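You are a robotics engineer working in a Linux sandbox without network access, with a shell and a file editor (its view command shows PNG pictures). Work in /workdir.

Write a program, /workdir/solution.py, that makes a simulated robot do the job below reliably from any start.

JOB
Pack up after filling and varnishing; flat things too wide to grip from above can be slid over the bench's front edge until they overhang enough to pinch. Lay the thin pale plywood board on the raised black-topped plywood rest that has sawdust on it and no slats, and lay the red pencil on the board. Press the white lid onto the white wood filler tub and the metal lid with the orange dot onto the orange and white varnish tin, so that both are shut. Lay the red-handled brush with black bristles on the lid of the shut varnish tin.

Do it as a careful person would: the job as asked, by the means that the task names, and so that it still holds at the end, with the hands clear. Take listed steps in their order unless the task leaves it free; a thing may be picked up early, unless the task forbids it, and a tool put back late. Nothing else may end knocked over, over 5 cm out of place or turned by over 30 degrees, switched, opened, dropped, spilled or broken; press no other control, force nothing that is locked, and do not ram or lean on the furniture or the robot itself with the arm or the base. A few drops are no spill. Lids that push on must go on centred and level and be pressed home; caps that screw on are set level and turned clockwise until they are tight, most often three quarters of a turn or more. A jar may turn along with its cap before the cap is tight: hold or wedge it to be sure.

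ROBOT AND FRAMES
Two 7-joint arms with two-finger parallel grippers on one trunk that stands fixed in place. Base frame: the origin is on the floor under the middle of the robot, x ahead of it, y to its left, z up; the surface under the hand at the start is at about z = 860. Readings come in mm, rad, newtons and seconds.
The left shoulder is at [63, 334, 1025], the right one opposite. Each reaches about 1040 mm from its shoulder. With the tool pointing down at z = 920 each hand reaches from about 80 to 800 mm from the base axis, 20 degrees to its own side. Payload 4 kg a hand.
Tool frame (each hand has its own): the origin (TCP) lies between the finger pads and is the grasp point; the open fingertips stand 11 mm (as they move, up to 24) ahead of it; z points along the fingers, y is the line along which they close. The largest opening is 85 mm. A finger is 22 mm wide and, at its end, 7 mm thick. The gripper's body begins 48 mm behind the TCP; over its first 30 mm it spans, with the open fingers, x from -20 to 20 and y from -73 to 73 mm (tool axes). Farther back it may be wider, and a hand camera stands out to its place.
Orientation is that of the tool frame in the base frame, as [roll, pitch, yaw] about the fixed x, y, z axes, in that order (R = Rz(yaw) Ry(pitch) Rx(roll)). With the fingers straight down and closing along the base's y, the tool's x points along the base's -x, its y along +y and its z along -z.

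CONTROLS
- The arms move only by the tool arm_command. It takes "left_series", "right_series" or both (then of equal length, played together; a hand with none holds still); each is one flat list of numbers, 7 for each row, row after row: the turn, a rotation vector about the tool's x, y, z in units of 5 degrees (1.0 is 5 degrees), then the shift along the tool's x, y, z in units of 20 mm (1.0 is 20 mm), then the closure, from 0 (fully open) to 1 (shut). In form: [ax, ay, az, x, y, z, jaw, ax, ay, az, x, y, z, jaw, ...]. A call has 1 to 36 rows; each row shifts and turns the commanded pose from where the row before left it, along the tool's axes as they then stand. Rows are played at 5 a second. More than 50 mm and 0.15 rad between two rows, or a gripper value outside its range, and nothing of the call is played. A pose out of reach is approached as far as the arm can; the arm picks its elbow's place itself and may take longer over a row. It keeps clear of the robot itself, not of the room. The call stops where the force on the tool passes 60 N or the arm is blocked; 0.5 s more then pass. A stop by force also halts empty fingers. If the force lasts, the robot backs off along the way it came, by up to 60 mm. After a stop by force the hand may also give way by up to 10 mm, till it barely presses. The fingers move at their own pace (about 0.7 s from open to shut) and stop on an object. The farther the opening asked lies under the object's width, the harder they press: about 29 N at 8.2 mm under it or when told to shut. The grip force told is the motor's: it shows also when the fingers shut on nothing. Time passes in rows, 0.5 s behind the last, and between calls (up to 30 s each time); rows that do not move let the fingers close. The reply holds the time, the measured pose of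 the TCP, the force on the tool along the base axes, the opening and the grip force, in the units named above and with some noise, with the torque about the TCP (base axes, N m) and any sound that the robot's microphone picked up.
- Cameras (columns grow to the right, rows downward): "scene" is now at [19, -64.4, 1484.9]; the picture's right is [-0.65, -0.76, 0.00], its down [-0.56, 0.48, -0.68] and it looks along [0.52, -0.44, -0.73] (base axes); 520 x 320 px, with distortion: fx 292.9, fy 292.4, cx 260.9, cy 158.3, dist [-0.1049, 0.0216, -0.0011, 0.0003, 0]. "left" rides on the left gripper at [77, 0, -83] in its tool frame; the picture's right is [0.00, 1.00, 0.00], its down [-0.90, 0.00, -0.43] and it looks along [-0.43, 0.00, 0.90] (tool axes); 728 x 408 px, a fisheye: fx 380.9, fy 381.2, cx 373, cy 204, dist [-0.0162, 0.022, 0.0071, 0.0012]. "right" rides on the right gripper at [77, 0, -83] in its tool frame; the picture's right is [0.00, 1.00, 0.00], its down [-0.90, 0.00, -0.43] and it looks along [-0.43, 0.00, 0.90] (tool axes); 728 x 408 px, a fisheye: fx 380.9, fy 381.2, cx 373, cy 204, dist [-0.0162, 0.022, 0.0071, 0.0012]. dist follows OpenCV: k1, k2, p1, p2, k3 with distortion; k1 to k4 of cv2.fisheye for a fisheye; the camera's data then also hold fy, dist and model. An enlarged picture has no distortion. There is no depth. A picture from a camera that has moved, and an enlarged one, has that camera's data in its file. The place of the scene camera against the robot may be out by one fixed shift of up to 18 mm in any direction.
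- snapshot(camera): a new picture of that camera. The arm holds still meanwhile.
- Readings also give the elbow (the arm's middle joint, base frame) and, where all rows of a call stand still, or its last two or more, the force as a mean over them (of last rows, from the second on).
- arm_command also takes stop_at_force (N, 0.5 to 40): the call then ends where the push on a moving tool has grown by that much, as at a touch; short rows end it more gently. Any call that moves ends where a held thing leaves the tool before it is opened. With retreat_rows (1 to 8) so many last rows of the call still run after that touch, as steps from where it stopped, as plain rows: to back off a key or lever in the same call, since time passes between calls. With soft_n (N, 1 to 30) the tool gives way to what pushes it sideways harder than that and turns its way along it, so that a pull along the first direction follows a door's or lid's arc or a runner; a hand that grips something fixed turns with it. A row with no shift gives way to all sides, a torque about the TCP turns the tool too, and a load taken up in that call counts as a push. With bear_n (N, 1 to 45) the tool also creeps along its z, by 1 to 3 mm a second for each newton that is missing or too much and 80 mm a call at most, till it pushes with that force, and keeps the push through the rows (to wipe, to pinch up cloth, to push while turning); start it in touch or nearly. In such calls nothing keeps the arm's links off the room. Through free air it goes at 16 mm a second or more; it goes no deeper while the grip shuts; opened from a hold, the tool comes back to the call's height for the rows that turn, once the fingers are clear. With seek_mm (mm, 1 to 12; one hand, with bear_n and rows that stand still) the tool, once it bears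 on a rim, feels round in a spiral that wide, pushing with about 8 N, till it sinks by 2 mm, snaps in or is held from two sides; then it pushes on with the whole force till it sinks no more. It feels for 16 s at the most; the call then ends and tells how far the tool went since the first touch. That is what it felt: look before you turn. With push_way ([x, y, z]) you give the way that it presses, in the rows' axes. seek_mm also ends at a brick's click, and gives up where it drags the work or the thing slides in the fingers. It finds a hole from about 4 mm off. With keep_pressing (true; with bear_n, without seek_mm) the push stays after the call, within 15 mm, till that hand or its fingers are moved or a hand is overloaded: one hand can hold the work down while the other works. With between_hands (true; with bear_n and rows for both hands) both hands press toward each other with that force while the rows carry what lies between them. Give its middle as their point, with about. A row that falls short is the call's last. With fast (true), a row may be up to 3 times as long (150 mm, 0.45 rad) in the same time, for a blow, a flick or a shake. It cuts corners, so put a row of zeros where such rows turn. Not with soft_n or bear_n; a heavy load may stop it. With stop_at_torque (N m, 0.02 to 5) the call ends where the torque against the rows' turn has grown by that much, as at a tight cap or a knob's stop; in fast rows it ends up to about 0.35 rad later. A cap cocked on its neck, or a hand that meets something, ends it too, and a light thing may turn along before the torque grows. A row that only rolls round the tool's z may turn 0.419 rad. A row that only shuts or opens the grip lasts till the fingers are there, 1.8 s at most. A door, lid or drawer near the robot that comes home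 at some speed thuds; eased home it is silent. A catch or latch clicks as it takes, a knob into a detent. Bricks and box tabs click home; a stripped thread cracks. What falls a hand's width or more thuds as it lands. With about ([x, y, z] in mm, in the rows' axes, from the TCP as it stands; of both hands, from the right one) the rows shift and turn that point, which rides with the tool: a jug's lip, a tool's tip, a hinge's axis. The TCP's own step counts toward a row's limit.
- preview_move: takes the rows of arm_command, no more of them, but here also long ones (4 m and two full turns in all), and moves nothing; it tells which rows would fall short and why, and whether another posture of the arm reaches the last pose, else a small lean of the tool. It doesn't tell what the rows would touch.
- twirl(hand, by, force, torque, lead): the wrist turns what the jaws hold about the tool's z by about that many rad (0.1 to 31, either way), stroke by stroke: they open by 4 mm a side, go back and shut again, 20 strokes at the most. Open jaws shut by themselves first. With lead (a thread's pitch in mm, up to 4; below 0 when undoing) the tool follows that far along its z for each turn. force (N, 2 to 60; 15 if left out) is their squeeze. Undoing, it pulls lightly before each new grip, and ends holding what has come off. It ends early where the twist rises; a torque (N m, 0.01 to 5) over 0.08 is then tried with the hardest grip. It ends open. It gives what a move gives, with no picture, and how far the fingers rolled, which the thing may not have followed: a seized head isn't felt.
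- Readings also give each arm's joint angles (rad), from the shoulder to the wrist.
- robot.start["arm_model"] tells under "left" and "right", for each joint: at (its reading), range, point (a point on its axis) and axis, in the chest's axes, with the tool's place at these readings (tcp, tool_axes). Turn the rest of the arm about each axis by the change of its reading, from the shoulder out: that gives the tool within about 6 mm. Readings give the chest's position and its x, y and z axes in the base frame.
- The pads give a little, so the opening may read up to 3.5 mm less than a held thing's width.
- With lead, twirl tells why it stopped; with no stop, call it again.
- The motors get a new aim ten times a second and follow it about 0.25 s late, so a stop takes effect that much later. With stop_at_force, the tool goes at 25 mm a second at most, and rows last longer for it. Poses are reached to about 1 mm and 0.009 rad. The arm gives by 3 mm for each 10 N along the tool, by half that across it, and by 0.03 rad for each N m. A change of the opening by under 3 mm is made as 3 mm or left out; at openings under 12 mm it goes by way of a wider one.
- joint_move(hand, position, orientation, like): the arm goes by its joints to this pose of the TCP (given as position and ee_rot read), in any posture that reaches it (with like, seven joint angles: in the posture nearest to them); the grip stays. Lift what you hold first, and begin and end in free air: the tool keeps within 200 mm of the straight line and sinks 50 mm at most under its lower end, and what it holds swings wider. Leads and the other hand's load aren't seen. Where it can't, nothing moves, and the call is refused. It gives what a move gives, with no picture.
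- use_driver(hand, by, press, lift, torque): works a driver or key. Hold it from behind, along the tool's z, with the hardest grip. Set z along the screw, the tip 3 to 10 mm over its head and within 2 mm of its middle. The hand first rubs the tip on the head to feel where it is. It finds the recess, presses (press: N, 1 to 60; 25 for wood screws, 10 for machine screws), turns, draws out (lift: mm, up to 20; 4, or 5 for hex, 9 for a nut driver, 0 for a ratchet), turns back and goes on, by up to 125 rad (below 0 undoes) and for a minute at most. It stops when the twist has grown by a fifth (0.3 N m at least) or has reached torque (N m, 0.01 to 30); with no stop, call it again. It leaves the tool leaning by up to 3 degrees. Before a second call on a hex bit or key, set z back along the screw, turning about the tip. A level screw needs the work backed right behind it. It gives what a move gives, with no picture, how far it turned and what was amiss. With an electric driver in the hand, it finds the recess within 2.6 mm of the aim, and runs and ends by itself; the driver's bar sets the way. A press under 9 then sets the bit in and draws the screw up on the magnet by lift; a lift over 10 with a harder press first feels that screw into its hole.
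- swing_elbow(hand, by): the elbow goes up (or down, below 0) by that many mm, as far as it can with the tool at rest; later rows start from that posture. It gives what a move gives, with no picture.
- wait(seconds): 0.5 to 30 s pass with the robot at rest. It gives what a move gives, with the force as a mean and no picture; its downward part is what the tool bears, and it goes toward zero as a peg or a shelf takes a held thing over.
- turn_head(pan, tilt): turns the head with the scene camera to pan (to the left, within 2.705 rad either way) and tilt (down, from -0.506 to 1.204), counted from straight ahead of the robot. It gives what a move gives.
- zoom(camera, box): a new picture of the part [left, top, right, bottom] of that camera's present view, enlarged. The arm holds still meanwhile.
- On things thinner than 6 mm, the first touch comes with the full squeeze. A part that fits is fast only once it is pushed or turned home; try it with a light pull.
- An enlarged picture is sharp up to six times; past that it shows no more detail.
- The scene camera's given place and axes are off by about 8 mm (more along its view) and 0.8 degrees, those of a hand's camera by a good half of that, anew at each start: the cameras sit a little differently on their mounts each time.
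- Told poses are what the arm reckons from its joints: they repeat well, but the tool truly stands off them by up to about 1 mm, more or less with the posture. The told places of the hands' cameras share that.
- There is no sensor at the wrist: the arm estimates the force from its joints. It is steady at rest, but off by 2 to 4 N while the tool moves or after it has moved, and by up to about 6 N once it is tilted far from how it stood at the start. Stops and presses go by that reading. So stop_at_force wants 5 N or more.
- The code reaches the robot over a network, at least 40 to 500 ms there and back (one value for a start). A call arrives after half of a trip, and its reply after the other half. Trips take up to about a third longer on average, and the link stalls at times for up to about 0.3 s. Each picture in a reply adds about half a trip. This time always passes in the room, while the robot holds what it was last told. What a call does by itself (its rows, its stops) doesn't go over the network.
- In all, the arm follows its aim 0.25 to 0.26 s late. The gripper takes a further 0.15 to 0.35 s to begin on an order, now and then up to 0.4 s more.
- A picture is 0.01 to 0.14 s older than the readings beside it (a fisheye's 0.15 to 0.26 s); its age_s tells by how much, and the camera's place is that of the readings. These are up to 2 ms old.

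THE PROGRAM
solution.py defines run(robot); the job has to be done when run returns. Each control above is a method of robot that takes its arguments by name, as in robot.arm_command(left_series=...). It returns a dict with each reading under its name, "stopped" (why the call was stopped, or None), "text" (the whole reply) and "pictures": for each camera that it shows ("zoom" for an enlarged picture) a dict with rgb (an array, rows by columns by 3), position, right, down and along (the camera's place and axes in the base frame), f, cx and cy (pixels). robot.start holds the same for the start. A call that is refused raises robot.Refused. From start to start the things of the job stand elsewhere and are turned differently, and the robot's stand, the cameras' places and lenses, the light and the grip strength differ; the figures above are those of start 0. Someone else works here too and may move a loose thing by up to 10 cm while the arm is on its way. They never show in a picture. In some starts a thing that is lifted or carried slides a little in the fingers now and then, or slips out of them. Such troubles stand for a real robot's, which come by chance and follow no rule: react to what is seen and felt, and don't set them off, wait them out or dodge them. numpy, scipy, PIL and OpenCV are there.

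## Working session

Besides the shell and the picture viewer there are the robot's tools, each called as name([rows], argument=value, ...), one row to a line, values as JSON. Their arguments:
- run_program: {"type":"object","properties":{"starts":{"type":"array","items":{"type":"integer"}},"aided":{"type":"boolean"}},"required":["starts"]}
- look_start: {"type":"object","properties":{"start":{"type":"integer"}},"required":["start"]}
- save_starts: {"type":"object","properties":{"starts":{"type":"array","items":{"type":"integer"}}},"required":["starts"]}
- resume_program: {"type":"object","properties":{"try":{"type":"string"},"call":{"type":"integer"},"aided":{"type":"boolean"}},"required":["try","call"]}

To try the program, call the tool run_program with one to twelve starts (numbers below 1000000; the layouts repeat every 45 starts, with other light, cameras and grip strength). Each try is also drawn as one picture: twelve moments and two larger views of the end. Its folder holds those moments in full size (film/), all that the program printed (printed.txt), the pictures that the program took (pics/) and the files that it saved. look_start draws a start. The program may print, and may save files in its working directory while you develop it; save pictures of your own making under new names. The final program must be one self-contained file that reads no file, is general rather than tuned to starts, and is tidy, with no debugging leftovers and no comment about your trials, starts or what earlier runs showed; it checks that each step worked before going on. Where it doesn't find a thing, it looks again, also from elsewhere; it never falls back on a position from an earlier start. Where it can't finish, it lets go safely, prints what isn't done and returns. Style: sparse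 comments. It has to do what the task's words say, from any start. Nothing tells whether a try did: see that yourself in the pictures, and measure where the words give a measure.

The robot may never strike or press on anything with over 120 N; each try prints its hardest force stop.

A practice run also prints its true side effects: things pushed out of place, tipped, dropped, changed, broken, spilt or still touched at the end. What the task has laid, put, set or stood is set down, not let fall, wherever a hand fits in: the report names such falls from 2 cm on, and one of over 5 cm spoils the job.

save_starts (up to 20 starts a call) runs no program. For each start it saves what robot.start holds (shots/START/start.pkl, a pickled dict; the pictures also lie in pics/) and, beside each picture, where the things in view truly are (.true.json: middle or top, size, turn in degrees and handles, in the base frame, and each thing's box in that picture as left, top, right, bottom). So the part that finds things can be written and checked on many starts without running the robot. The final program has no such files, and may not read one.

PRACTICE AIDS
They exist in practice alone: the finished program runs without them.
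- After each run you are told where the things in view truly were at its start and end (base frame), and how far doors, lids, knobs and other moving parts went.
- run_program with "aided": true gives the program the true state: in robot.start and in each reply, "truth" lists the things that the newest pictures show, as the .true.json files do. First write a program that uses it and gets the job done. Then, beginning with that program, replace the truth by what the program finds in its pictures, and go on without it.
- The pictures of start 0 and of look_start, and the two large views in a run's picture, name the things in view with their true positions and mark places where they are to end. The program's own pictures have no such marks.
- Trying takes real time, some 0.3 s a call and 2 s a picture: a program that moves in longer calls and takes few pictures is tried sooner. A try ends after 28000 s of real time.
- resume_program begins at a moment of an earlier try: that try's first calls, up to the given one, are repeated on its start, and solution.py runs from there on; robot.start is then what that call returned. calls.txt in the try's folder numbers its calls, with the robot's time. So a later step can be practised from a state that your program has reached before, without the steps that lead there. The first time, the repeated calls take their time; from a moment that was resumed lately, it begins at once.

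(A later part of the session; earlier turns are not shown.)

```bash
cd /workdir && head -c 29000 src/f_job.py
```

```text
# How far the middle stays behind the bench's edge for the pinch, and how deep the fingers take the thing.
PINCH = {'board': (83., 28.), 'white lid': (14., 14.), 'metal lid': (17., 15.)}
# Where along a slim thing the fingers may take it, how wide it is there, and the cost of that hold.
HOLDS = {'pencil': ((0, 8, 0.), (20, 8, 0.2), (-20, 8, 0.2), (45, 8, 0.5), (-45, 8, 0.5)),
         'brush': ((27, 39, 0.), (-34, 18, 0.2), (-60, 23, 0.4))}


def lowest_tip(rot, opening):
    """From the TCP to the middle of the fingertips' lowest edge."""
    side = 0. if abs(rot[2, 0]) < 0.05 else -11. * np.sign(rot[2, 0])
    return rot @ [side, 0., tip_length(opening)]


def drawn_back(pose, by):
    return shifted(pose, by * unit(EZ - pose[1][:, 2]))


def stances(shoulder, xy, leans):
    """Ways to put the fingertips on a place from above: the lean, the turn from the arm's line, the tool's axes."""
    radial = bearing(xy - shoulder[:2])
    for turn in np.radians(np.arange(-150, 181, 30)):
        yield 0., abs(turn), downward(radial + np.pi + turn)
    for turn, lean in itertools.product(np.radians(np.arange(-100, 101, 25)), leans):
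        yield lean, abs(turn), downward(radial + np.pi + turn, -lean)


def hand_cost(poses, opening, solids, least=4., easy=25.):
    return float(tightness(sweep_gap(poses, hand_balls(opening), solids), least, easy))


def add_hand_cost(option):
    yield option.extended(hand_cost(option.poses, option.opening, option.near), [])


def lies_on(thing, support, within):
    return abs(thing.base - support.top) < 20 and norm(thing.xy - support.xy) < within


class Job(Lookout):
    """The steps of the job; each looks at how things stand, does what is missing and checks the outcome."""

    def __init__(self, robot):
        super().__init__(robot)
        self.carrying, self.snapped = None, set()

    def give_up(self, retreat, trouble):
        self.rig.move(self.hand, [retreat], 15.)
        raise trouble

    def in_the_way(self, way):
        """What a thing would meet when it is slid through these places."""
        points = np.vstack([a.outline() + (b.outline() - a.outline()) * t
                            for a, b in zip(way, way[1:]) for t in np.linspace(0.1, 1, 10)])
        near = [s for s in self.solids(way[0].kind, bench=False) if s.top > way[0].base + 1 and s.base < way[0].top]
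        return [s for s in near if s.flat_distance(points).min() < min(7, s.flat_distance(way[0].outline()).min() - 3)]

    def drags(self, way):
        thing = way[0]
        opening = {'board': 50., 'brush': 13., 'pencil': 0.5}.get(thing.kind, 30.)
        others = [s for s in self.solids(thing.kind) if s.top > thing.top]
        offsets = {'brush': np.outer([15, -55, 65], thing.axis)}.get(thing.kind, [(thing.long == 0) * 10 * self.edge.inward])
        for hand, offset in itertools.product(HANDS, offsets):
            for lean, turn, rot in stances(self.rig.chain[hand].shoulder, thing.xy + offset, (0.3, 0.55, 0.8, 1.05)):
                on = (at(thing.xy + offset, thing.top) - lowest_tip(rot, opening), rot)
                slide = [carried(on, thing, place) for place in way]
                poses = [shifted(on, 70 * EZ)] + slide + [shifted(slide[-1], 70 * EZ)]
                cost = 0.8 * lean + 0.02 * turn + norm(offset) / 100 + 0.2 * (hand != self.hand)
                yield Option(cost, hand, poses, opening, add_hand_cost, near=others)

    def drag(self, way):
        """Presses the fingertips on a thing and slides it through these places."""
        thing, plan = way[0], self.begin(self.drags(way))
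        rig, hand, hover, on = self.rig, plan.hand, *plan.poses[:2]
        rig.move(hand, [shifted(on, 16 * EZ)], 20.)
        if self.has_moved(thing):
            self.give_up(hover, Moved(thing.kind))
        if not rig.touch(hand, -26 * EZ) or not -6 < rig.pose(hand)[0][2] - on[0][2] < 12:
            self.give_up(hover, Trouble(f'the fingers did not come down on the {thing.kind}'))
        if self.has_moved(thing):
            self.give_up(hover, Moved(thing.kind))
        slide = [rig.aim[hand]] * 3 + [(at(p, rig.aim[hand][0][2]), rot) for p, rot in plan.poses[2:-1]]
        # Both the arm and the thing lag a little behind the aim.
        last = slide[-1][0] - slide[-2][0]
        slide[-1] = shifted(slide[-1], unit(last) * (3.5 + min(0.06 * norm(last), 3.5)))
        stopped = rig.play(hand, slide, 6., 0.05, bear_n=9., push_way=(-EZ @ on[1]).tolist())
        self.things[thing.kind] = way[-1]
        rig.move(hand, [shifted(rig.aim[hand], 70 * EZ)], 20.)
        if stopped:
            raise Trouble(stopped)

    def free_places(self, thing, keep_clear=()):
        """Places on the bench with room round them, and their costs."""
        u, v = np.meshgrid(np.arange(self.bay[0] + 100, self.bay[1] - 80, 25.), np.arange(80, 300, 25.))
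        others = self.solids(thing.kind, bench=False) + list(keep_clear)
        places = []
        for xy in self.edge.xy(u.ravel(), v.ravel()):
            for turn in np.radians([0, 45, -45, 90, -90]) if thing.long else [0]:
                place = thing.moved(xy, thing.yaw + turn, BENCH_Z)
                rim = place.outline()
                room = min([s.flat_distance(rim).min() - 45 * (s.top > BENCH_Z + 30) for s in others] + [self.edge.v(rim).min()])
                if room > 18:
                    places.append((norm(xy - thing.xy) / 400 + 0.15 * abs(turn) + max(50 - room, 0) / 100, place))
        places.sort(key=lambda entry: entry[0])
        spread = []
        for cost, place in places:
            if len(spread) < 12 and all(norm(place.xy - p.xy) > 70 or abs(place.yaw - p.yaw) > 1 for _, p in spread):
                spread.append((cost, place))
        return spread

    def relocate(self, thing, places):
        """Lifts, or else slides, a thing to one of these places on the bench."""
        if thing.kind in HOLDS:
            try:
                return self.pick_and_lay(thing, places)
            except OutOfReach:
                pass
        for _, place in places:
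            along = thing.moved(thing.xy + thing.axis * ((place.xy - thing.xy) @ thing.axis))
            for way in ([thing, place], [thing, along, place]):
                if not self.in_the_way(way) and self.rig.best(self.drags(way), self.solids()):
                    return self.drag(way)
        raise OutOfReach(f'there is no way to move the {thing.kind}')

    def grasps(self, thing, goals):
        """Options to take a slim thing from above; fingers that come askew turn it straight as they close."""
        others = [s for s in self.solids(thing.kind) if s.top > thing.base + 1]
        for (along, width, cost), skew, flip, lean in itertools.product(HOLDS[thing.kind], (0, 0.3, -0.3), (0, np.pi),
                                                                        (0, -0.3, 0.3, -0.55, 0.55, -0.8)):
            spot, yaw, opening = thing.xy + along * thing.axis, thing.yaw + skew, width + 21 + 25 * abs(skew)
            rot = downward(yaw + flip, lean)
            take = (at(spot, thing.base + 1.5) - lowest_tip(rot, opening), rot)
            for hand in HANDS:
                yield Option(cost + 0.5 * abs(lean) + 2 * abs(skew) + 0.1 * (hand != self.hand), hand, [drawn_back(take, 75), take], opening,
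                             self.add_places, thing=thing.moved(spot - along * heading(yaw), yaw), goals=goals, width=width, near=others)

    def add_places(self, option):
        room = hand_cost(option.poses, option.opening, option.near, 3., 20.)
        for cost, goal in option.goals:
            if self.rig.in_range(option.hand, carried(option.poses[1], option.thing, goal)):
                yield option.extended(room + cost, [], self.add_carry, goal=goal)

    def add_carry(self, option):
        """Lifts straight up or, at the end of the arm's reach, already a share of the way toward the goal."""
        thing, take = option.thing, option.poses[1]
        lay, load = carried(take, thing, option.goal), np.vstack([load_balls(thing, take), hand_balls(option.width)])
        end, across = [lay, drawn_back(lay, 60)], dense([take, lay])
        cost = hand_cost(end, option.opening, [s for s in option.near if s.top > option.goal.base + 1])
        heights = (max(take[0][2], lay[0][2]) + 35, take[0][2] - thing.base + REST_Z + 55)
        for share, height in itertools.product((0, 0.2, 0.4), heights):
            way = [(at(p, height), rot) for p, rot in (across[int(share * len(across))], lay)]
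            if self.rig.in_range(option.hand, way[0], 12.) and sweep_gap(way, load, option.near) > 18:
                if share == 0 or sweep_gap([shifted(take, 15 * EZ), way[0]], load, option.near) > 8:
                    yield option.extended(cost + share / 2, way + end)
                    return

    def close_on(self, plan, least, most):
        if not least < self.rig.grip(plan.hand, 0.) < most:
            self.rig.grip(plan.hand, plan.opening)
            self.give_up(plan.poses[0], Trouble(f'the {plan.thing.kind} is not between the fingers'))
        self.carrying = plan

    def set_down(self, lay):
        """Lowers the held thing until it lies; one that hangs askew is levelled by a little more push."""
        rig, hand = self.rig, self.hand
        for _ in range(3):
            if not rig.touch(hand, lay[0] - 8 * EZ - rig.aim[hand][0]):
                raise Trouble('there is nothing under the held thing')
            if rig.pose(hand)[0][2] < lay[0][2] + 6:
                return
        if rig.pose(hand)[0][2] > lay[0][2] + 18:
            raise Trouble('the held thing is caught on something')

    def pick_and_lay(self, thing, goals, support=None):
        """Takes a slim thing from above and lays it at one of the goals, given with their costs."""
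        plan = self.begin(self.grasps(thing, goals))
        rig, hand = self.rig, plan.hand
        hover, take, lifted, over, lay, _ = plan.poses
        rig.move(hand, [shifted(take, 0.3 * (hover[0] - take[0]))], 20., exact=True)
        if self.has_moved(thing):
            self.give_up(hover, Moved(thing.kind))
        if rig.play(hand, [shifted(take, 3 * EZ)], 4., stop_at_force=7.):
            self.give_up(hover, Trouble(f'the fingers did not get round the {thing.kind}'))
        rig.touch(hand, -7 * EZ)
        rig.move(hand, [(rig.pose(hand)[0] + (tip_length(plan.width) - tip_length(plan.opening) + 1) * EZ, take[1])])
        if self.has_moved(thing):
            self.give_up(hover, Moved(thing.kind))
        self.close_on(plan, plan.width - 6, plan.width + 5)
        rig.move(hand, [shifted(take, 15 * EZ)], 5.)
        rig.move(hand, [lifted, over], 25., 0.08)
        by = self.support_shift(support)
        rig.move(hand, [shifted(over, by)], 15., exact=True)
        self.set_down(shifted(lay, by))
        rig.grip(hand, rig.width(hand) + 16)
        self.carrying, self.things[thing.kind] = None, plan.goal.moved(plan.goal.xy + by[:2])
        rig.move(hand, [drawn_back(rig.aim[hand], 60)], 12.)

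    def bring(self, thing, goals_for, support):
        """Lays a slim thing on the support, by way of a handier place on the bench if it has to be."""
        try:
            self.pick_and_lay(thing, goals_for(thing), support)
        except OutOfReach:
            onward = [(cost, place, self.rig.best(self.grasps(place, goals_for(place)), self.solids(thing.kind)))
                      for cost, place in self.free_places(thing)]
            self.relocate(thing, [(cost + plan.cost, place) for cost, place, plan in onward if plan])
            thing = self.find(thing.kind)
            self.pick_and_lay(thing, goals_for(thing), support)

    def pinches(self, thing):
        """Poses that take an overhanging thing between level fingers, with their costs."""
        depth = PINCH[thing.kind][1]
        for turn, side in itertools.product(np.radians(np.arange(-70, 71, 10)), (1, -1)):
            if thing.long:
                toward = thing.axis * np.sign(thing.axis @ self.edge.inward)
                tips = [(abs(off) / 200, thing.xy - (thing.long - depth) * toward + off * perp(toward)) for off in (0, 20, -20, 42, -42)]
            else:
                tips = [(0., thing.xy - (thing.radius - depth) * heading(self.edge.yaw + 0.4 * turn))]
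            rot = level(self.edge.yaw + turn, side)
            for cost, tip in tips:
                yield cost + 0.35 * turn ** 2, (at(tip, thing.middle[2]) - tip_length(0) * rot[:, 2], rot)

    def settings(self, thing, take, support):
        """Places on the support from which the lower finger stays clear of it, with their costs."""
        finger = np.array([[x, 0, tip_length(0) - z] for x in np.linspace(-11, 11, 7) for z in (0, 15, 30)])
        nearer, backs = self.edge.right * np.sign(self.edge.u(thing.xy) - self.edge.u(support.xy)), np.arange(0, 130, 0.5)
        for turn, short in itertools.product(np.radians(np.arange(-90, 91, 15)), (0, 55, 110) if thing.long else [0]):
            goal = thing.moved(support.xy + short * nearer, thing.yaw + turn, support.top)
            p, rot = carried(take, thing, goal)
            points = (p + finger @ rot.T)[:, :2]
            out = unit(points[9] - goal.xy)
            clear = support.flat_distance(points + backs[:, None, None] * out).min(1) > (14 if thing.long else 5)
            goal = goal.moved(goal.xy + backs[clear.argmax()] * out)
            if thing.long and (support.flat_distance(goal.xy) > -50 or self.in_the_way([goal, goal.moved(support.xy)])):
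                continue
            if clear.any():
                yield 0.1 * abs(turn) + norm(goal.xy - support.xy) / 400, goal

    def lifts(self, hand, thing, take, solids):
        """A few clear ways, with their costs, to raise a pinched thing above the rests and pots."""
        if thing.long:
            moves = itertools.product((30, -30, 60, -60, 100, -100), (0, 40, 80, -60, -100), (0, 0.35, -0.35, 0.6, -0.6), [25])
        else:
            moves = itertools.product((0, 70, -70), (60, 130), (0, 0.4, -0.4), (90, 40))
        found, load = 0, load_balls(thing, take)
        for cost, (u, v, turn, z) in sorted((np.hypot(m[0], m[1]) / 600 + 0.2 * abs(m[2]) - m[3] / 5000, m) for m in moves):
            place = thing.moved(thing.xy + u * self.edge.right + v * self.edge.inward, thing.yaw + turn)
            poses = [shifted(take, 22 * EZ)] + [carried(take, thing, place.moved(base=b)) for b in (thing.base + z, REST_Z + 65)]
            if not all(self.rig.in_range(hand, pose, 20.) for pose in poses[1:]) or sweep_gap(poses[1:], load, solids) < 8:
                continue
            if sweep_gap(poses[:2], load, solids) > min(8, sweep_gap(poses[:1], load, solids) - 3):
                cost += hand_cost(poses, 8., solids)
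                if np.isfinite(cost):
                    found += 1
                    yield cost, poses
            if found == 3:
                return

    def transfers(self, thing, support, extra=0., **details):
        """Options to pinch an overhanging thing and set it on the support."""
        for (cost, take), hand in itertools.product(self.pinches(thing), HANDS):
            yield Option(extra + cost, hand, [shifted(take, -45 * take[1][:, 2]), take], 36., self.add_room,
                         thing=thing, support=support, **details)

    def add_room(self, option):
        front, body = option.poses, hand_balls(36.)
        cost = 0.3 * hand_cost(front, 10., [self.bench], 2., 8.) + hand_cost(front, 36., self.solids(option.thing.kind, bench=False))
        behind = sweep_gap(front, body[body[:, 2] < -70], [option.thing, self.bench])
        yield option.extended(cost + float(tightness(behind, 5, 20)), [], self.add_lifts)

    def add_lifts(self, option):
        for cost, poses in self.lifts(option.hand, option.thing, option.poses[1], self.solids(option.thing.kind)):
            yield option.extended(cost, poses, self.add_goals)

    def add_goals(self, option):
        for cost, goal in self.settings(option.thing, option.poses[1], option.support):
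            lay = carried(option.poses[1], option.thing, goal)
            if self.rig.in_range(option.hand, lay):
                yield option.extended(cost, [], self.add_setting, goal=goal)

    def add_setting(self, option):
        thing, take, raised = option.thing, option.poses[1], option.poses[-1]
        lay, others = carried(take, thing, option.goal), self.solids(thing.kind, bench=False)
        end = [lay, shifted(lay, -40 * lay[1][:, 2]), shifted(lay, 60 * EZ - 45 * lay[1][:, 2])]
        cost = hand_cost([shifted(lay, 65 * EZ)] + end, 40., [s for s in others if s is not option.support], 5.)
        for height in (65., 100., 135.) if np.isfinite(cost) else ():
            way = [(at(raised[0], lay[0][2] + height), raised[1]), shifted(lay, height * EZ)]
            gaps = sweep_gap(way, hand_balls(8.), others), sweep_gap(way + [shifted(lay, 20 * EZ)], load_balls(thing, take), others)
            if min(gaps) > 14:
                yield option.extended(cost + height / 1000, way + end, None if thing.long else self.add_centring)
                return

    def add_centring(self, option):
        """Favours a setting from which the same hand goes straight on to centre the lid."""
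        for cost, poses in self.crook_pushes(option.goal, option.support, 6.):
            yield option.extended(cost, poses)
        yield option.extended(1., [], self.add_other_hand)

    def add_other_hand(self, option):
        pushes = self.crook_pushes(option.goal, option.support, 6.)
        plan = self.rig.best([Option(cost, hand, poses, 50.) for cost, poses in pushes for hand in HANDS], self.solids())
        yield option.extended(plan.cost if plan else np.inf, [])

    def slide_to_edge(self, thing, support):
        """Brings a flat thing to where it overhangs and an arm can pinch it, or first clears its way."""
        edge, options = self.edge, []
        u, v = edge.u(thing.xy), edge.v(thing.xy)
        straight = thing.yaw - wrap(2 * (thing.yaw - edge.yaw)) / 2 if thing.long else thing.yaw
        for shift in (0, 15, 45, -45, 90, -90, 140, -140):
            end = thing.moved(edge.xy(u + shift, PINCH[thing.kind][0]), straight)
            ways = [[thing, end]] + [[thing, end.moved(edge.xy(*via)), end] for via in ((u + shift, v), (u, PINCH[thing.kind][0] + 25))]
            blocked, way = min(((self.in_the_way(way), way) for way in ways), key=lambda entry: len(entry[0]))
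            if all(isinstance(s, Thing) and s.top < BENCH_Z + 30 for s in blocked):
                options += self.transfers(end, support, abs(shift) / 200 + 1.5 * len(blocked), way=way, blocked=blocked)
        plan = self.rig.best(options, self.solids(thing.kind))
        if not plan:
            raise OutOfReach(f'no arm can take the {thing.kind} from the edge')
        way = plan.way
        if plan.blocked:
            lane = [a.moved(a.xy + (b.xy - a.xy) * t) for a, b in zip(way, way[1:]) for t in np.linspace(0, 1, 5)]
            blocker = self.find(plan.blocked[0].kind)
            self.relocate(blocker, self.free_places(blocker, lane))
        else:
            self.drag(way)

    def reach_overhang(self, thing, support):
        """Slides a flat thing until it overhangs enough, and brings a hand in front of it."""
        for _ in range(7):
            askew = abs(wrap(2 * (thing.yaw - self.edge.yaw))) / 2 if thing.long else 0
            if self.edge.v(thing.xy) < PINCH[thing.kind][0] + (8 if thing.long else 4) and askew < 0.2:
                try:
                    return self.begin(self.transfers(thing, support))
                except OutOfReach:
                    thing = self.find(thing.kind)
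            self.slide_to_edge(thing, support)
            thing = self.find(thing.kind)
        raise Trouble(f'the {thing.kind} does not come to the edge')

    def pinch_and_set(self, thing, support):
        plan = self.reach_overhang(thing, support)
        rig, hand = self.rig, plan.hand
        rig.move(hand, plan.poses[:1], exact=True)
        if rig.play(hand, plan.poses[1:2], 5., stop_at_force=8.):
            self.give_up(plan.poses[0], Trouble(f'the fingers did not get round the {thing.kind}'))
        self.close_on(plan, max(0.8, thing.height - 4), thing.height + 3)
        rig.move(hand, plan.poses[2:7], 25., 0.08)
        by = self.support_shift(support)
        over, lay, back, away = (shifted(pose, by) for pose in plan.poses[6:10])
        rig.move(hand, [over], 20., exact=True)
        rig.touch(hand, lay[0] + (-1 if thing.long else 0.5) * EZ - rig.aim[hand][0], 6.)
        if rig.pose(hand)[0][2] > lay[0][2] + 12:
            raise Trouble(f'the {thing.kind} is caught on something')
        rig.grip(hand, thing.height + 9)
        rig.grip(hand, 44. if thing.kind == 'white lid' else 30.)
        self.carrying, self.things[thing.kind] = None, plan.goal.moved(plan.goal.xy + by[:2])
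        rig.move(hand, [back], 8.)
        rig.move(hand, [away])

    def crook_pushes(self, lid, pot, overshoot):
        apart, opening = norm(pot.xy - lid.xy), lid.radius
        nest, tip = np.sqrt(lid.radius ** 2 - (opening / 2) ** 2), tip_length(opening)
        for turn in np.radians([0, 15, -15, 30, -30] if apart > 5 else np.arange(-180, 180, 20)):
            yaw = bearing(pot.xy - lid.xy) + turn
            ahead = at(heading(yaw), 0.)
            holds = [(pitch, downward(yaw + np.pi, pitch - np.pi / 2), [4., 0., tip]) for pitch in (0., 0.28)]
            holds += [(0.2, downward(yaw + np.pi * (side > 0)), [11. * side, 0., tip - 14]) for side in (1, -1)]
            for cost, rot, at_rim in holds:
                home = (at(pot.xy, pot.top) - rot @ at_rim, rot)
                first, last = shifted(home, -(nest + apart + 16) * ahead), shifted(home, (overshoot - nest) * ahead)
                off = shifted(last, -14 * ahead)
                poses = [shifted(first, 55 * EZ), first, last, off, shifted(off, 55 * EZ)]
                yield cost + abs(turn) * apart / 20 + hand_cost(poses[:3], opening, self.solids(lid.kind, pot.kind)), poses

    def centre_lid(self, lid, pot, overshoot):
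        """Pushes the lid over the pot's mouth in the crook of the two fingers, which ends at the pot's wall."""
        plan = self.begin(Option(cost + 0.8 * (hand != self.hand), hand, poses, lid.radius)
                          for cost, poses in self.crook_pushes(lid, pot, overshoot) for hand in HANDS)
        rig, hand = self.rig, plan.hand
        hover, first, last, off, above = plan.poses
        if self.has_moved(lid, 10.):
            raise Moved(lid.kind)
        rig.move(hand, [shifted(first, 30 * EZ)], exact=True)
        if rig.play(hand, [first], 5., stop_at_force=7.) or self.has_moved(lid, 10.):
            self.give_up(hover, Moved(lid.kind))
        rig.play(hand, [last], 2.5, stop_at_force=10.)
        self.things[lid.kind] = lid.moved(pot.xy)
        rig.move(hand, [off], 3.)
        rig.move(hand, [above])

    def press_lid(self, lid, pot):
        """Presses on the lid's middle and tells whether it snapped home."""
        options = []
        for hand in HANDS:
            for lean, turn, rot in stances(self.rig.chain[hand].shoulder, lid.xy, (0.5, 0.9, 1.25)):
                on = (at(lid.xy, pot.top) - lowest_tip(rot, 20.), rot)
                poses = [shifted(on, 60 * EZ), shifted(on, -8 * EZ)]
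                cost = 0.3 * np.sin(2 * lean) + 0.02 * turn + 0.8 * (hand != self.hand)
                options.append(Option(cost, hand, poses, 20., add_hand_cost, near=self.solids(lid.kind, pot.kind)))
        plan = self.begin(options)
        rig, hand, hover = self.rig, plan.hand, plan.poses[0]
        rig.move(hand, [shifted(hover, -40 * EZ)], exact=True)
        if self.has_moved(lid, 8.):
            self.give_up(hover, Moved(lid.kind))
        if rig.touch(hand, -26 * EZ):
            rig.play(hand, [shifted(rig.aim[hand], -14 * EZ)], 0.4, stop_at_force=30.)
        rig.move(hand, [hover], 15.)
        return 'snap' in rig.heard or 'click' in rig.heard

    def lay_board(self):
        board = self.find('board')
        if board.base < REST_Z - 20:
            self.pinch_and_set(board, self.rest)
            board = self.find('board')
        if lies_on(board, self.rest, 250) and not lies_on(board, self.rest, 15):
            self.drag([board, board.moved(self.rest.xy)])
            board = self.find('board')
        if not lies_on(board, self.rest, 15):
            raise Trouble('the board is not in the middle of the rest')

    def lay_pencil(self):
        def goals_for(pencil):
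            board = self.things['board']
            first = wrap(2 * (board.yaw - pencil.yaw)) / 2
            turns = [(abs(skew), first + half + skew) for half in (0, np.pi, -np.pi) for skew in (0, 0.25, -0.25, 0.5, -0.5)]
            return [(0.6 * skew + 0.05 * abs(turn), pencil.moved(board.xy, pencil.yaw + turn, board.top))
                    for skew, turn in turns if abs(turn) < 3]

        def is_laid():
            pencil, board = self.find('pencil'), self.things['board']
            return lies_on(pencil, board, 60) and board.flat_distance(pencil.outline()).max() < 0

        if not is_laid():
            self.bring(self.things['pencil'], goals_for, self.things['board'])
            if not is_laid():
                raise Trouble('the pencil is not on the board')

    def shut(self, kind):
        name = LID_OF[kind]
        pot, lid = self.find(kind), self.find(name)
        if not lies_on(lid, self.things[kind], pot.radius + 10):
            self.snapped.discard(kind)
            self.pinch_and_set(lid, self.things[kind])
        self.rig.heard = ''
        for overshoot in (3.5, 6.):
            if kind in self.snapped:
                return
            self.centre_lid(self.things[name], self.things[kind], overshoot)
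            if self.press_lid(self.things[name], self.things[kind]):
                self.snapped.add(kind)
            if not lies_on(self.find(name), self.things[kind], 6 if kind in self.snapped else pot.radius):
                self.snapped.discard(kind)
                break
        if kind not in self.snapped:
            raise Trouble(f'the {name} did not snap home')

    def lay_brush(self):
        def goals_for(brush):
            lid = self.things['metal lid']
            return [(0.05 * abs(turn), brush.moved(lid.xy - 6 * heading(brush.yaw + turn), brush.yaw + turn, lid.top))
                    for turn in np.radians(np.arange(-170, 171, 20))]

        if not lies_on(self.find('brush'), self.things['metal lid'], 25):
            self.bring(self.things['brush'], goals_for, self.things['metal lid'])
            if not lies_on(self.find('brush'), self.things['metal lid'], 25):
                raise Trouble('the brush is not on the lid')

    def let_go(self):
        """Puts back what is still held, the way it came, and draws the hand away."""
        rig, hand, plan, self.carrying = self.rig, self.hand, self.carrying, None
        if plan and rig.width(hand) > 0.8:
            take = plan.poses[1]
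            way = dense([shifted(take, 20 * EZ)] + plan.poses[2:7 if plan.thing.kind in PINCH else 4])
            here = int(np.argmin([norm(p - rig.pose(hand)[0]) for p, _ in way]))
            rig.play(hand, [(at(rig.aim[hand][0], way[here][0][2]), rig.aim[hand][1])] + way[here::-1])
            rig.play(hand, [take], 2., stop_at_force=8.)
            rig.grip(hand, plan.opening)
            rig.play(hand, plan.poses[:1], 10.)
        elif plan or rig.reading['stopped']:
            rig.grip(hand, max(rig.opening[hand], 20.))

    def attempt(self, step):
        """Tries a step until it has worked; returns what went wrong if it never does."""
        problem = None
        for _ in range(7):
            try:
                if problem:
                    self.refresh()
                step()
                return None
            except Trouble as trouble:
                problem = trouble
                self.let_go()
        return problem

    def clear_hands(self):
        for hand in HANDS:
            self.rig.park(hand, self.solids())


def run(robot):
    job = Job(robot)
    steps = [('lay the board on the rest', job.lay_board),
             ('lay the pencil on the board', job.lay_pencil),
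             ('shut the filler tub', lambda: job.shut('tub')),
             ('shut the varnish tin', lambda: job.shut('tin')),
             ('lay the brush on the tin', job.lay_brush)]
    try:
        job.survey()
    except Trouble as problem:
        print(f'Nothing is done: {problem}.')
        return
    for k, (_, step) in enumerate(steps):
        problem = job.attempt(step)
        if problem:
            print(f'Not done: {", ".join(name for name, _ in steps[k:])} ({problem}).')
            break
    job.attempt(job.clear_hands)
```

```bash
cd /workdir && cat src/d_see.py dev/e_truth.py
```

```text
CAMERA = np.array([77., 0., -83.])
MOUNT_PLAY = np.array([5., 5., 5., 0.01, 0.01, 0.01])


def ramp(x, zero, one):
    return np.clip((x - zero) / (one - zero), 0, 1)


class Picture:
    """A picture with its camera's geometry."""

    def __init__(self, data, error=np.zeros(6)):
        self.rgb, self.model, self.dist = np.asarray(data['rgb'], np.uint8), data.get('model'), np.array(data.get('dist', [0.] * 5))
        self.size = np.array(self.rgb.shape[1::-1])
        self.focal, self.centre = np.array([data['f'], data.get('fy', data['f'])]), np.array([data['cx'], data['cy']])
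        self.told = np.array(data['position'], float), np.array([data[key] for key in ('right', 'down', 'along')], float).T
        self.open = np.ones(self.rgb.shape[:2], np.uint8)
        self.correct(error)

    def correct(self, error):
        """Allows for the camera's error on its mount: a shift and a turn in its own axes."""
        self.position = self.told[0] + self.told[1] @ error[:3]
        self.axes = self.told[1] @ spin(unit(error[3:]), norm(error[3:]))

    def pixels(self, points):
        d = (points - self.position) @ self.axes
        if self.model == 'fisheye':
            angle = np.arctan2(norm(d[..., :2]), d[..., 2])
            xy = unit(d[..., :2]) * (angle * np.polyval([*self.dist[::-1], 1], angle ** 2))[..., None]
        else:
            xy = np.clip(d[..., :2] / np.maximum(d[..., 2:], 1e-3), -4, 4)
            r2, tilt = norm(xy)[..., None] ** 2, self.dist[[3, 2]]
            xy = xy * (np.polyval([*self.dist[[4, 1, 0]], 1], r2) + 2 * (xy @ tilt)[..., None]) + tilt * r2
        return xy * self.focal + self.centre

    def sights(self, pixels):
        """The pixels' lines of sight in the camera's axes."""
        undo = cv2.fisheye.undistortPoints if self.model == 'fisheye' else cv2.undistortPoints
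        return unit(at(undo(((pixels - self.centre) / self.focal)[:, None], IDENTITY, self.dist)[:, 0], 1.))

    def sample(self, layer, pixels):
        flat = np.float32(pixels).reshape(-1, pixels.shape[-2], 2)
        return cv2.remap(layer, flat, None, cv2.INTER_LINEAR).reshape(pixels.shape[:-1] + layer.shape[2:])

    def cover(self, mask, points):
        if ((points - self.position) @ self.axes[:, 2]).min() > 0:
            cv2.fillConvexPoly(mask, cv2.convexHull(np.int32(self.pixels(points))), 0)

    def cover_balls(self, centres, radii):
        for centre, radius in zip(centres, radii):
            across = np.linalg.svd((centre - self.position)[None])[2][1:]
            self.cover(self.open, centre + radius * heading(np.arange(12) * np.pi / 6) @ across)

    def clear_at(self, z, solids):
        """Where the view is free down to this height."""
        mask = self.open.copy()
        for solid in solids:
            if solid.top > z + 3:
                self.cover(mask, np.vstack([at(solid.outline(), max(z, solid.base)), at(solid.outline(), solid.top)]))
        return mask

    def colours(self):
        hue, strength, light = cv2.split(cv2.cvtColor(cv2.GaussianBlur(np.float32(self.rgb) / 255, (0, 0), 0.6), cv2.COLOR_RGB2HSV))
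        hue = (hue + 180) % 360 - 180
        return {'red': ramp(np.abs(hue), 21, 13) * ramp(strength, 0.24, 0.42) * ramp(light, 0.2, 0.3),
                'orange': ramp(np.abs(hue - 36), 24, 16) * ramp(strength, 0.3, 0.45) * ramp(light, 0.2, 0.35),
                'wood': ramp(np.abs(hue - 40), 24, 16) * ramp(strength, 0.06, 0.14) * ramp(light, 0.45, 0.6),
                'olive': ramp(np.abs(hue - 45), 28, 18) * ramp(strength, 0.12, 0.2) * ramp(strength, 0.65, 0.5),
                'white': ramp(strength, 0.24, 0.14) * ramp(light, 0.4, 0.6),
                'dark': ramp(light, 0.62, 0.48)}

    def edges(self):
        """At three scales: how clearly an edge runs which way (as a doubled angle), and how near its crest is."""
        fields, image = [], np.float32(self.rgb)
        for blur in (0.8, 1.6, 3.2):
            dy, dx = np.gradient(cv2.GaussianBlur(image, (0, 0), blur * 0.8), axis=(0, 1))
            tensor = np.dstack([(dx * dx - dy * dy).mean(2), (2 * dx * dy).mean(2), (dx * dx + dy * dy).mean(2)])
            slope, smooth = np.sqrt(tensor[..., 2]), cv2.GaussianBlur(tensor, (0, 0), blur)
            crest = slope / (cv2.dilate(slope, np.ones((int(4 * blur) * 2 + 1,) * 2)) + 1.5 / blur)
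            fields.append(np.dstack([smooth[..., :2] / (smooth[..., 2:] + (1.2 / blur) ** 2), crest]))
        return fields


def ring(radius, far, near, count=32):
    """Edge points: x, y, the outward bearing, and the height at which the edge shows on the far and on the near side."""
    return [(*radius * heading(a), a, far, near) for a in (np.arange(count) + 0.5) * 2 * np.pi / count]


def mirrored(side, far, near, spacing):
    """Edge points of a shape that is the same on both sides of its axis."""
    side, points = np.array(side, float), []
    for a, b in zip(side, side[1:]):
        for x, y in np.linspace(a, b, 2 * max(1, round(norm(b - a) / spacing)) + 1)[1::2]:
            points += [(x, y * s, bearing(perp(b - a)) * s, far, near) for s in (1, -1)]
    return points


def spots(xs, ys, z):
    return [(x, y, z) for x in xs for y in ys]


def rounds(radii, z):
    return [(x, y, z) for radius in radii for x, y, *_ in ring(radius, z, z, 8)]


UNSEEN = -1.
EDGES = {
    'board': mirrored([(-135, 0), (-135, 70), (135, 70), (135, 0)], 9, 0, 16),
    'pencil': mirrored([(-70, 3.8), (70, 3.8)], 4, 4, 12),
    'brush': mirrored([(-88, 0), (-84, 9), (-62, 12), (-32, 9), (-18, 10.5), (2, 17.5), (14, 19.5), (88, 20), (88, 0)], 10, 4, 10),
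    'tub': ring(39.3, 113, 113) + ring(32.5, UNSEEN, 0, 20),
    'tin': ring(52.5, 117, 117) + ring(47, 117, 117, 16) + ring(52, UNSEEN, 0, 20),
    'white lid': ring(42.7, 9, 0, 40),
    'metal lid': ring(49.5, 3, 1) + ring(42.5, 3, 3, 12) + ring(16, 3, 3, 16),
}
# The radius of a pot's wall at its foot and at its rim.
WALLS = {'tub': (34., 39.7), 'tin': (53., 53.)}
# A colour, whether it has to show, how much that counts, and where.
PATCHES = {
    'board': [('wood', True, 1., spots((-115, -60, 0, 60, 115), (-52, 0, 52), 9))],
    'pencil': [('red', True, 1., spots(np.linspace(-65, 65, 21), [0], 4)), ('red', False, 1., spots((-50, -25, 0, 25, 50), (-11, 11), 4))],
    'brush': [('red', True, 1., spots((-70, -55, -40, -25, -10, 7), (-5, 5), 10)), ('dark', True, 0.9, spots((51, 65, 80), (-12, 0, 12), 10))],
    'tub': [('white', True, 0.6, rounds([37], 113)), ('olive', True, 0.6, rounds([10], 75))],
    'tin': [('orange', True, 0.7, rounds([28], 95))],
    'white lid': [('white', True, 1., rounds([8], 9)), ('white', True, 0.8, rounds([22, 33], 9))],
    'metal lid': [('orange', True, 0.3, rounds([8], 3)), ('orange', False, 0.5, rounds([28], 3))],
}


def match(picture, mask, thing, poses, scale, sharp=False):
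    """For each pose (x, y, yaw): how well the picture shows the thing there, and what share of its edges is in view."""
    edges, xy = np.array(EDGES[thing.kind]), poses[:, None, :2]
    to_camera, above = picture.position[:2] - xy, picture.position[2] - thing.base
    yaw = poses[:, 2:] if thing.long else bearing(to_camera)
    axes = heading(yaw + [0, np.pi / 2])

    def placed(local):
        return at(xy + local[:, :2] @ axes, thing.base + local[:, 2])

    points, outward = placed(edges), heading(yaw + edges[:, 2])
    heights = np.where(((picture.position - points)[..., :2] * outward).sum(2) > 0.08 * above, edges[:, 4], edges[:, 3])
    points, along, shown = at(points, thing.base + heights), at(perp(outward), 0.), heights != UNSEEN
    if thing.kind in WALLS:
        side = np.arccos(min(1, thing.radius / norm(to_camera).mean()))
        wall = placed(np.array([(*np.interp(t, [0, 1], WALLS[thing.kind]) * heading(s), t * thing.height)
                                for t in np.linspace(0.1, 0.85, 7) for s in (side, -side)]))
        points, along = np.hstack([points, wall]), np.hstack([along, 0 * wall + EZ])
        shown = np.hstack([shown, np.repeat(norm(to_camera) > thing.radius + 0.15 * above, 14, 1)])
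    pixels = picture.pixels(points)
    found, clear = picture.sample(picture.edges[scale], pixels), picture.sample(mask, pixels) * shown
    fit = -(found[..., :2] * heading(2 * bearing(picture.pixels(points + along) - pixels))).sum(2)
    score = (np.maximum(fit, 0) ** 2 * found[..., 2] ** sharp * clear).sum(1) / (clear.sum(1) + 3)
    for colour, wanted, weight, where in PATCHES[thing.kind]:
        pixels = picture.pixels(placed(np.array(where)))
        seen = picture.sample(mask, pixels) * (norm(to_camera) * (thing.height - where[0][2]) < 25 * (above - thing.height))
        wrong = np.abs(picture.sample(picture.colours[colour], pixels) - wanted)
        score *= 1 - weight * (wrong * seen).sum(1) / (seen.sum(1) + 0.1)
    return score, clear.sum(1) / shown.sum(1)


def pose_grid(places, yaws):
    return np.column_stack([np.repeat(places, len(yaws), 0), np.tile(yaws, len(places))])


def locate(picture, mask, guess, reach, swing=np.pi, allowed=None):
    """The best place for a thing within reach of a guess, at the guess's height, with its score and its share in view."""
    def best_of(poses, step):
        scale = int(np.clip(np.log2(step * picture.focal[0] / norm(guess.middle - picture.position)), 0, 2))
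        chunks = [match(picture, mask, guess, poses[k:k + 4000], scale, step < 3) for k in range(0, len(poses), 4000)]
        score, share = np.hstack(chunks)
        return score * ramp(share, 0.15, 0.45)

    size = guess.long + guess.radius
    step = 6. if guess.wide else 4.
    places = np.stack(np.meshgrid(*[step * np.arange(-(reach // step), reach // step + 1)] * 2), -1).reshape(-1, 2)
    places = guess.xy + places[norm(places) <= reach]
    if allowed:
        places = places[allowed(places)]
    if guess.long and len(places) > 100:
        pixels = picture.pixels(at(places, guess.middle[2]))[:, None]
        tinted = picture.sample(picture.colours[PATCHES[guess.kind][0][0]], pixels)[:, 0] > 0.4
        places = places[tinted | (norm(places - guess.xy) < 12)]
    if len(places) == 0:
        return 0., 0., guess
    swing = min(swing, np.pi if guess.kind == 'brush' else np.pi / 2) * (guess.long > 0)
    poses = pose_grid(places, guess.yaw + np.linspace(-swing, swing, 2 * int(swing * size / step / 1.5) + 1))
    scores, results = best_of(poses, step), []
    for _ in range(3 if reach > 20 else 1):
        pose = poses[scores.argmax()]
        scores[norm(poses[:, :2] - pose[:2]) < 10] = 0
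        for fine in step / 2 ** np.arange(1, 5):
            near = np.arange(-2, 3) * fine
            tried = pose + pose_grid(np.array(spots(near, near, 0))[:, :2], near / size if guess.long else [0])
            pose = tried[best_of(tried, fine).argmax()]
        scale = int(picture.focal[0] > 1.3 * norm(guess.middle - picture.position))
        score, share = np.ravel(match(picture, mask, guess, pose[None], scale))
        results.append((score * ramp(share, 0.15, 0.45), share, guess.moved(pose[:2], pose[2])))
    return max(results, key=lambda result: result[0])


def mount_error(pictures):
    """The error of a hand's camera under which its lines of sight to the same details meet."""
    sift, matcher, found, pairs = cv2.SIFT_create(1500, contrastThreshold=0.015), cv2.BFMatcher(), [], []
    for picture in pictures:
        marks, codes = sift.detectAndCompute(cv2.cvtColor(picture.rgb, cv2.COLOR_RGB2GRAY), cv2.erode(picture.open, np.ones((15, 15))))
        if len(marks) > 20:
            found.append((picture, picture.sights(np.array([mark.pt for mark in marks]) - 0.25), codes))
    for (one, sights, codes), (two, other_sights, other_codes) in itertools.combinations(found, 2):
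        same = [a for a, b in matcher.knnMatch(codes, other_codes, 2) if a.distance < 0.75 * b.distance]
        pairs.append((one, sights[[m.queryIdx for m in same]], two, other_sights[[m.trainIdx for m in same]]))

    def misses(error, limit):
        for picture in pictures:
            picture.correct(error)
        gaps = [unit(np.cross(a @ one.axes.T, b @ two.axes.T)) @ (two.position - one.position) for one, a, two, b in pairs]
        return np.concatenate([3 * gap / np.sqrt((1 + (gap / limit) ** 2) * (len(gap) + 20)) for gap in gaps] + [error / MOUNT_PLAY])

    error = np.zeros(6)
    for limit in (10., 3., 1.):
        error = least_squares(misses, error, x_scale=MOUNT_PLAY, args=[limit]).x
    misses(error, 1.)
    return error


CAMERA = np.array([77., 0., -83.])
NAMES={'plywood shim':'board','wood filler tub':'tub','wood varnish tin':'tin','glue brush':'brush','lid':'metal lid','pencil':'pencil','filler tub lid':'white lid'}
class Lookout:
    def __init__(self, robot):
        self.robot, self.rig = robot, Rig(robot)
        self.things, self.hand, self.held = {}, 'right', None

    def solids(self, *without, bench=True):
        return [self.bench] * bench + self.fixtures + [t for kind, t in self.things.items() if kind not in without]

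    def begin(self, options):
        plan = self.rig.begin(options, self.solids())
        self.hand = plan.hand
        return plan

    def picture(self, camera):
        r=self.robot.snapshot(camera=camera); self.absorb(r['truth']); return r['pictures'][camera]

    def absorb(self, T):
        for t in T:
            if t['name'] in NAMES:
                k=NAMES[t['name']]; b=t['foot_top_z'][0]
                if self.carrying and self.carrying.thing.kind==k: continue
                self.things[k]=Thing(k,t['centre'],np.radians(t['yaw']+90*(k=='board')),BENCH_Z if b<865 else b)

    def look_at(self, target, away=240., hands=HANDS):
        options, solids = [], self.solids()
        for hand in hands:
            radial = bearing(target - self.rig.chain[hand].shoulder)
            for turn, slant, flip in itertools.product((0, 0.6, -0.6, 1.2, -1.2, 1.8, -1.8), (-0.15, 0.05, 0.3, 0.55, 0.8), (1, 0)):
                sight = at(np.sin(slant) * heading(radial + turn), -np.cos(slant))
                rot = downward(radial + turn + np.pi * flip, (-slant if flip else slant) - 0.36)
                pose = (target - away * sight - rot @ CAMERA, rot)
                hidden = distance(target - np.outer(np.arange(40, away, 15), sight), solids).min() < 20
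                cost = abs(slant) + 0.05 * abs(turn) + hidden + 0.4 * (hand != self.hand)
                options.append(Option(cost + float(tightness(sweep_gap([pose], hand_balls(85.), solids), 15, 40)), hand, [pose], 85.))
        return self.picture(self.begin(options).hand)

    def find(self, kind):
        t=self.things[kind]
        self.look_at(at(t.xy,t.top), 330. if kind=='board' else 260.)
        return self.things[kind]

    def refresh(self):
        self.picture('scene')

    def has_moved(self, thing, limit=5.):
        self.picture(self.hand)
        return norm(self.things[thing.kind].xy-thing.xy)>limit

    def check_grip(self, thing):
        self.picture(self.hand)

    def support_shift(self, support):
        if not isinstance(support,Thing): return np.zeros(3)
        self.picture(self.hand)
        return at(self.things[support.kind].xy-support.xy,0.)

    def survey(self):
        rig=self.rig
        T={t['name']:t for t in self.robot.start['truth']}; self.absorb(T.values())
        r=T['left plywood rest']; yaw=np.radians(r['yaw']+90); o=np.array(r['top'][:2])
        e=self.edge=Edge(yaw,o@heading(yaw)-135); u0=e.u(o)
        self.bench=e.block(-2000,2000,0,900,BENCH_Z)
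        P=np.array([(-195,0),(90,0),(210,100),(210,165),(190,250),(-130,260),(-195,190)],float)
        self.rest=Block(e.xy(P[:,0]+u0,P[:,1]),REST_Z); self.rest.xy=o
        P=np.array([(745,75),(810,0),(1200,0),(1200,260),(755,260)],float)
        self.fixtures=[self.rest,Block(e.xy(P[:,0]+u0,P[:,1]),REST_Z),e.block(u0+825,u0+1300,30,260,1035),e.block(u0-900,u0-215,0,900,1100),e.block(u0-900,u0+20,295,900,1150),e.block(u0,u0+185,270,900,950),e.block(u0+120,u0+170,230,280,982),e.block(-2000,2000,530,900,940),e.block(-2000,2000,620,900,2000)]
        self.bay=(u0+210,u0+745)
        for hand,s in zip(HANDS,(1,-1)):
            rig.parking[hand]=np.array([rig.chain[hand].sign[0]*(yaw+s*1.5),0.05,0,1.3,0,1.7,0])
        if not hasattr(self.robot,'snapshot'): return
        for hand in HANDS: rig.park(hand,self.solids())
        self.picture('scene')
        self.robot.zoom(camera='scene',box=[100,0,420,320])
        for hand,spots in (('left',[(0,130),(270,200)]),('right',[(450,230),(720,260)])):
            for u,v in spots:
                self.look_at(at(e.xy(u0+u,v),BENCH_Z),460.,[hand])
            target=at(e.xy(u0+(230 if hand=='left' else 620),120),BENCH_Z+30)
            radial = bearing(target - self.rig.chain[hand].shoulder)
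            for yw,lean,away in ((np.pi,-0.75,330),(np.pi+1.4,-0.1,300),(np.pi-1.4,-0.1,300)):
                rot=downward(radial+yw,lean); sight=rot@[-0.36,0,0.93]
                try:
                    self.begin([Option(b/100,hand,[(target-away*sight-rot@CAMERA-at(b*heading(radial),0),rot)],85.) for b in (0,50,100)]); self.picture(hand)
                except OutOfReach: print('calib view not reached',hand,yw)
```

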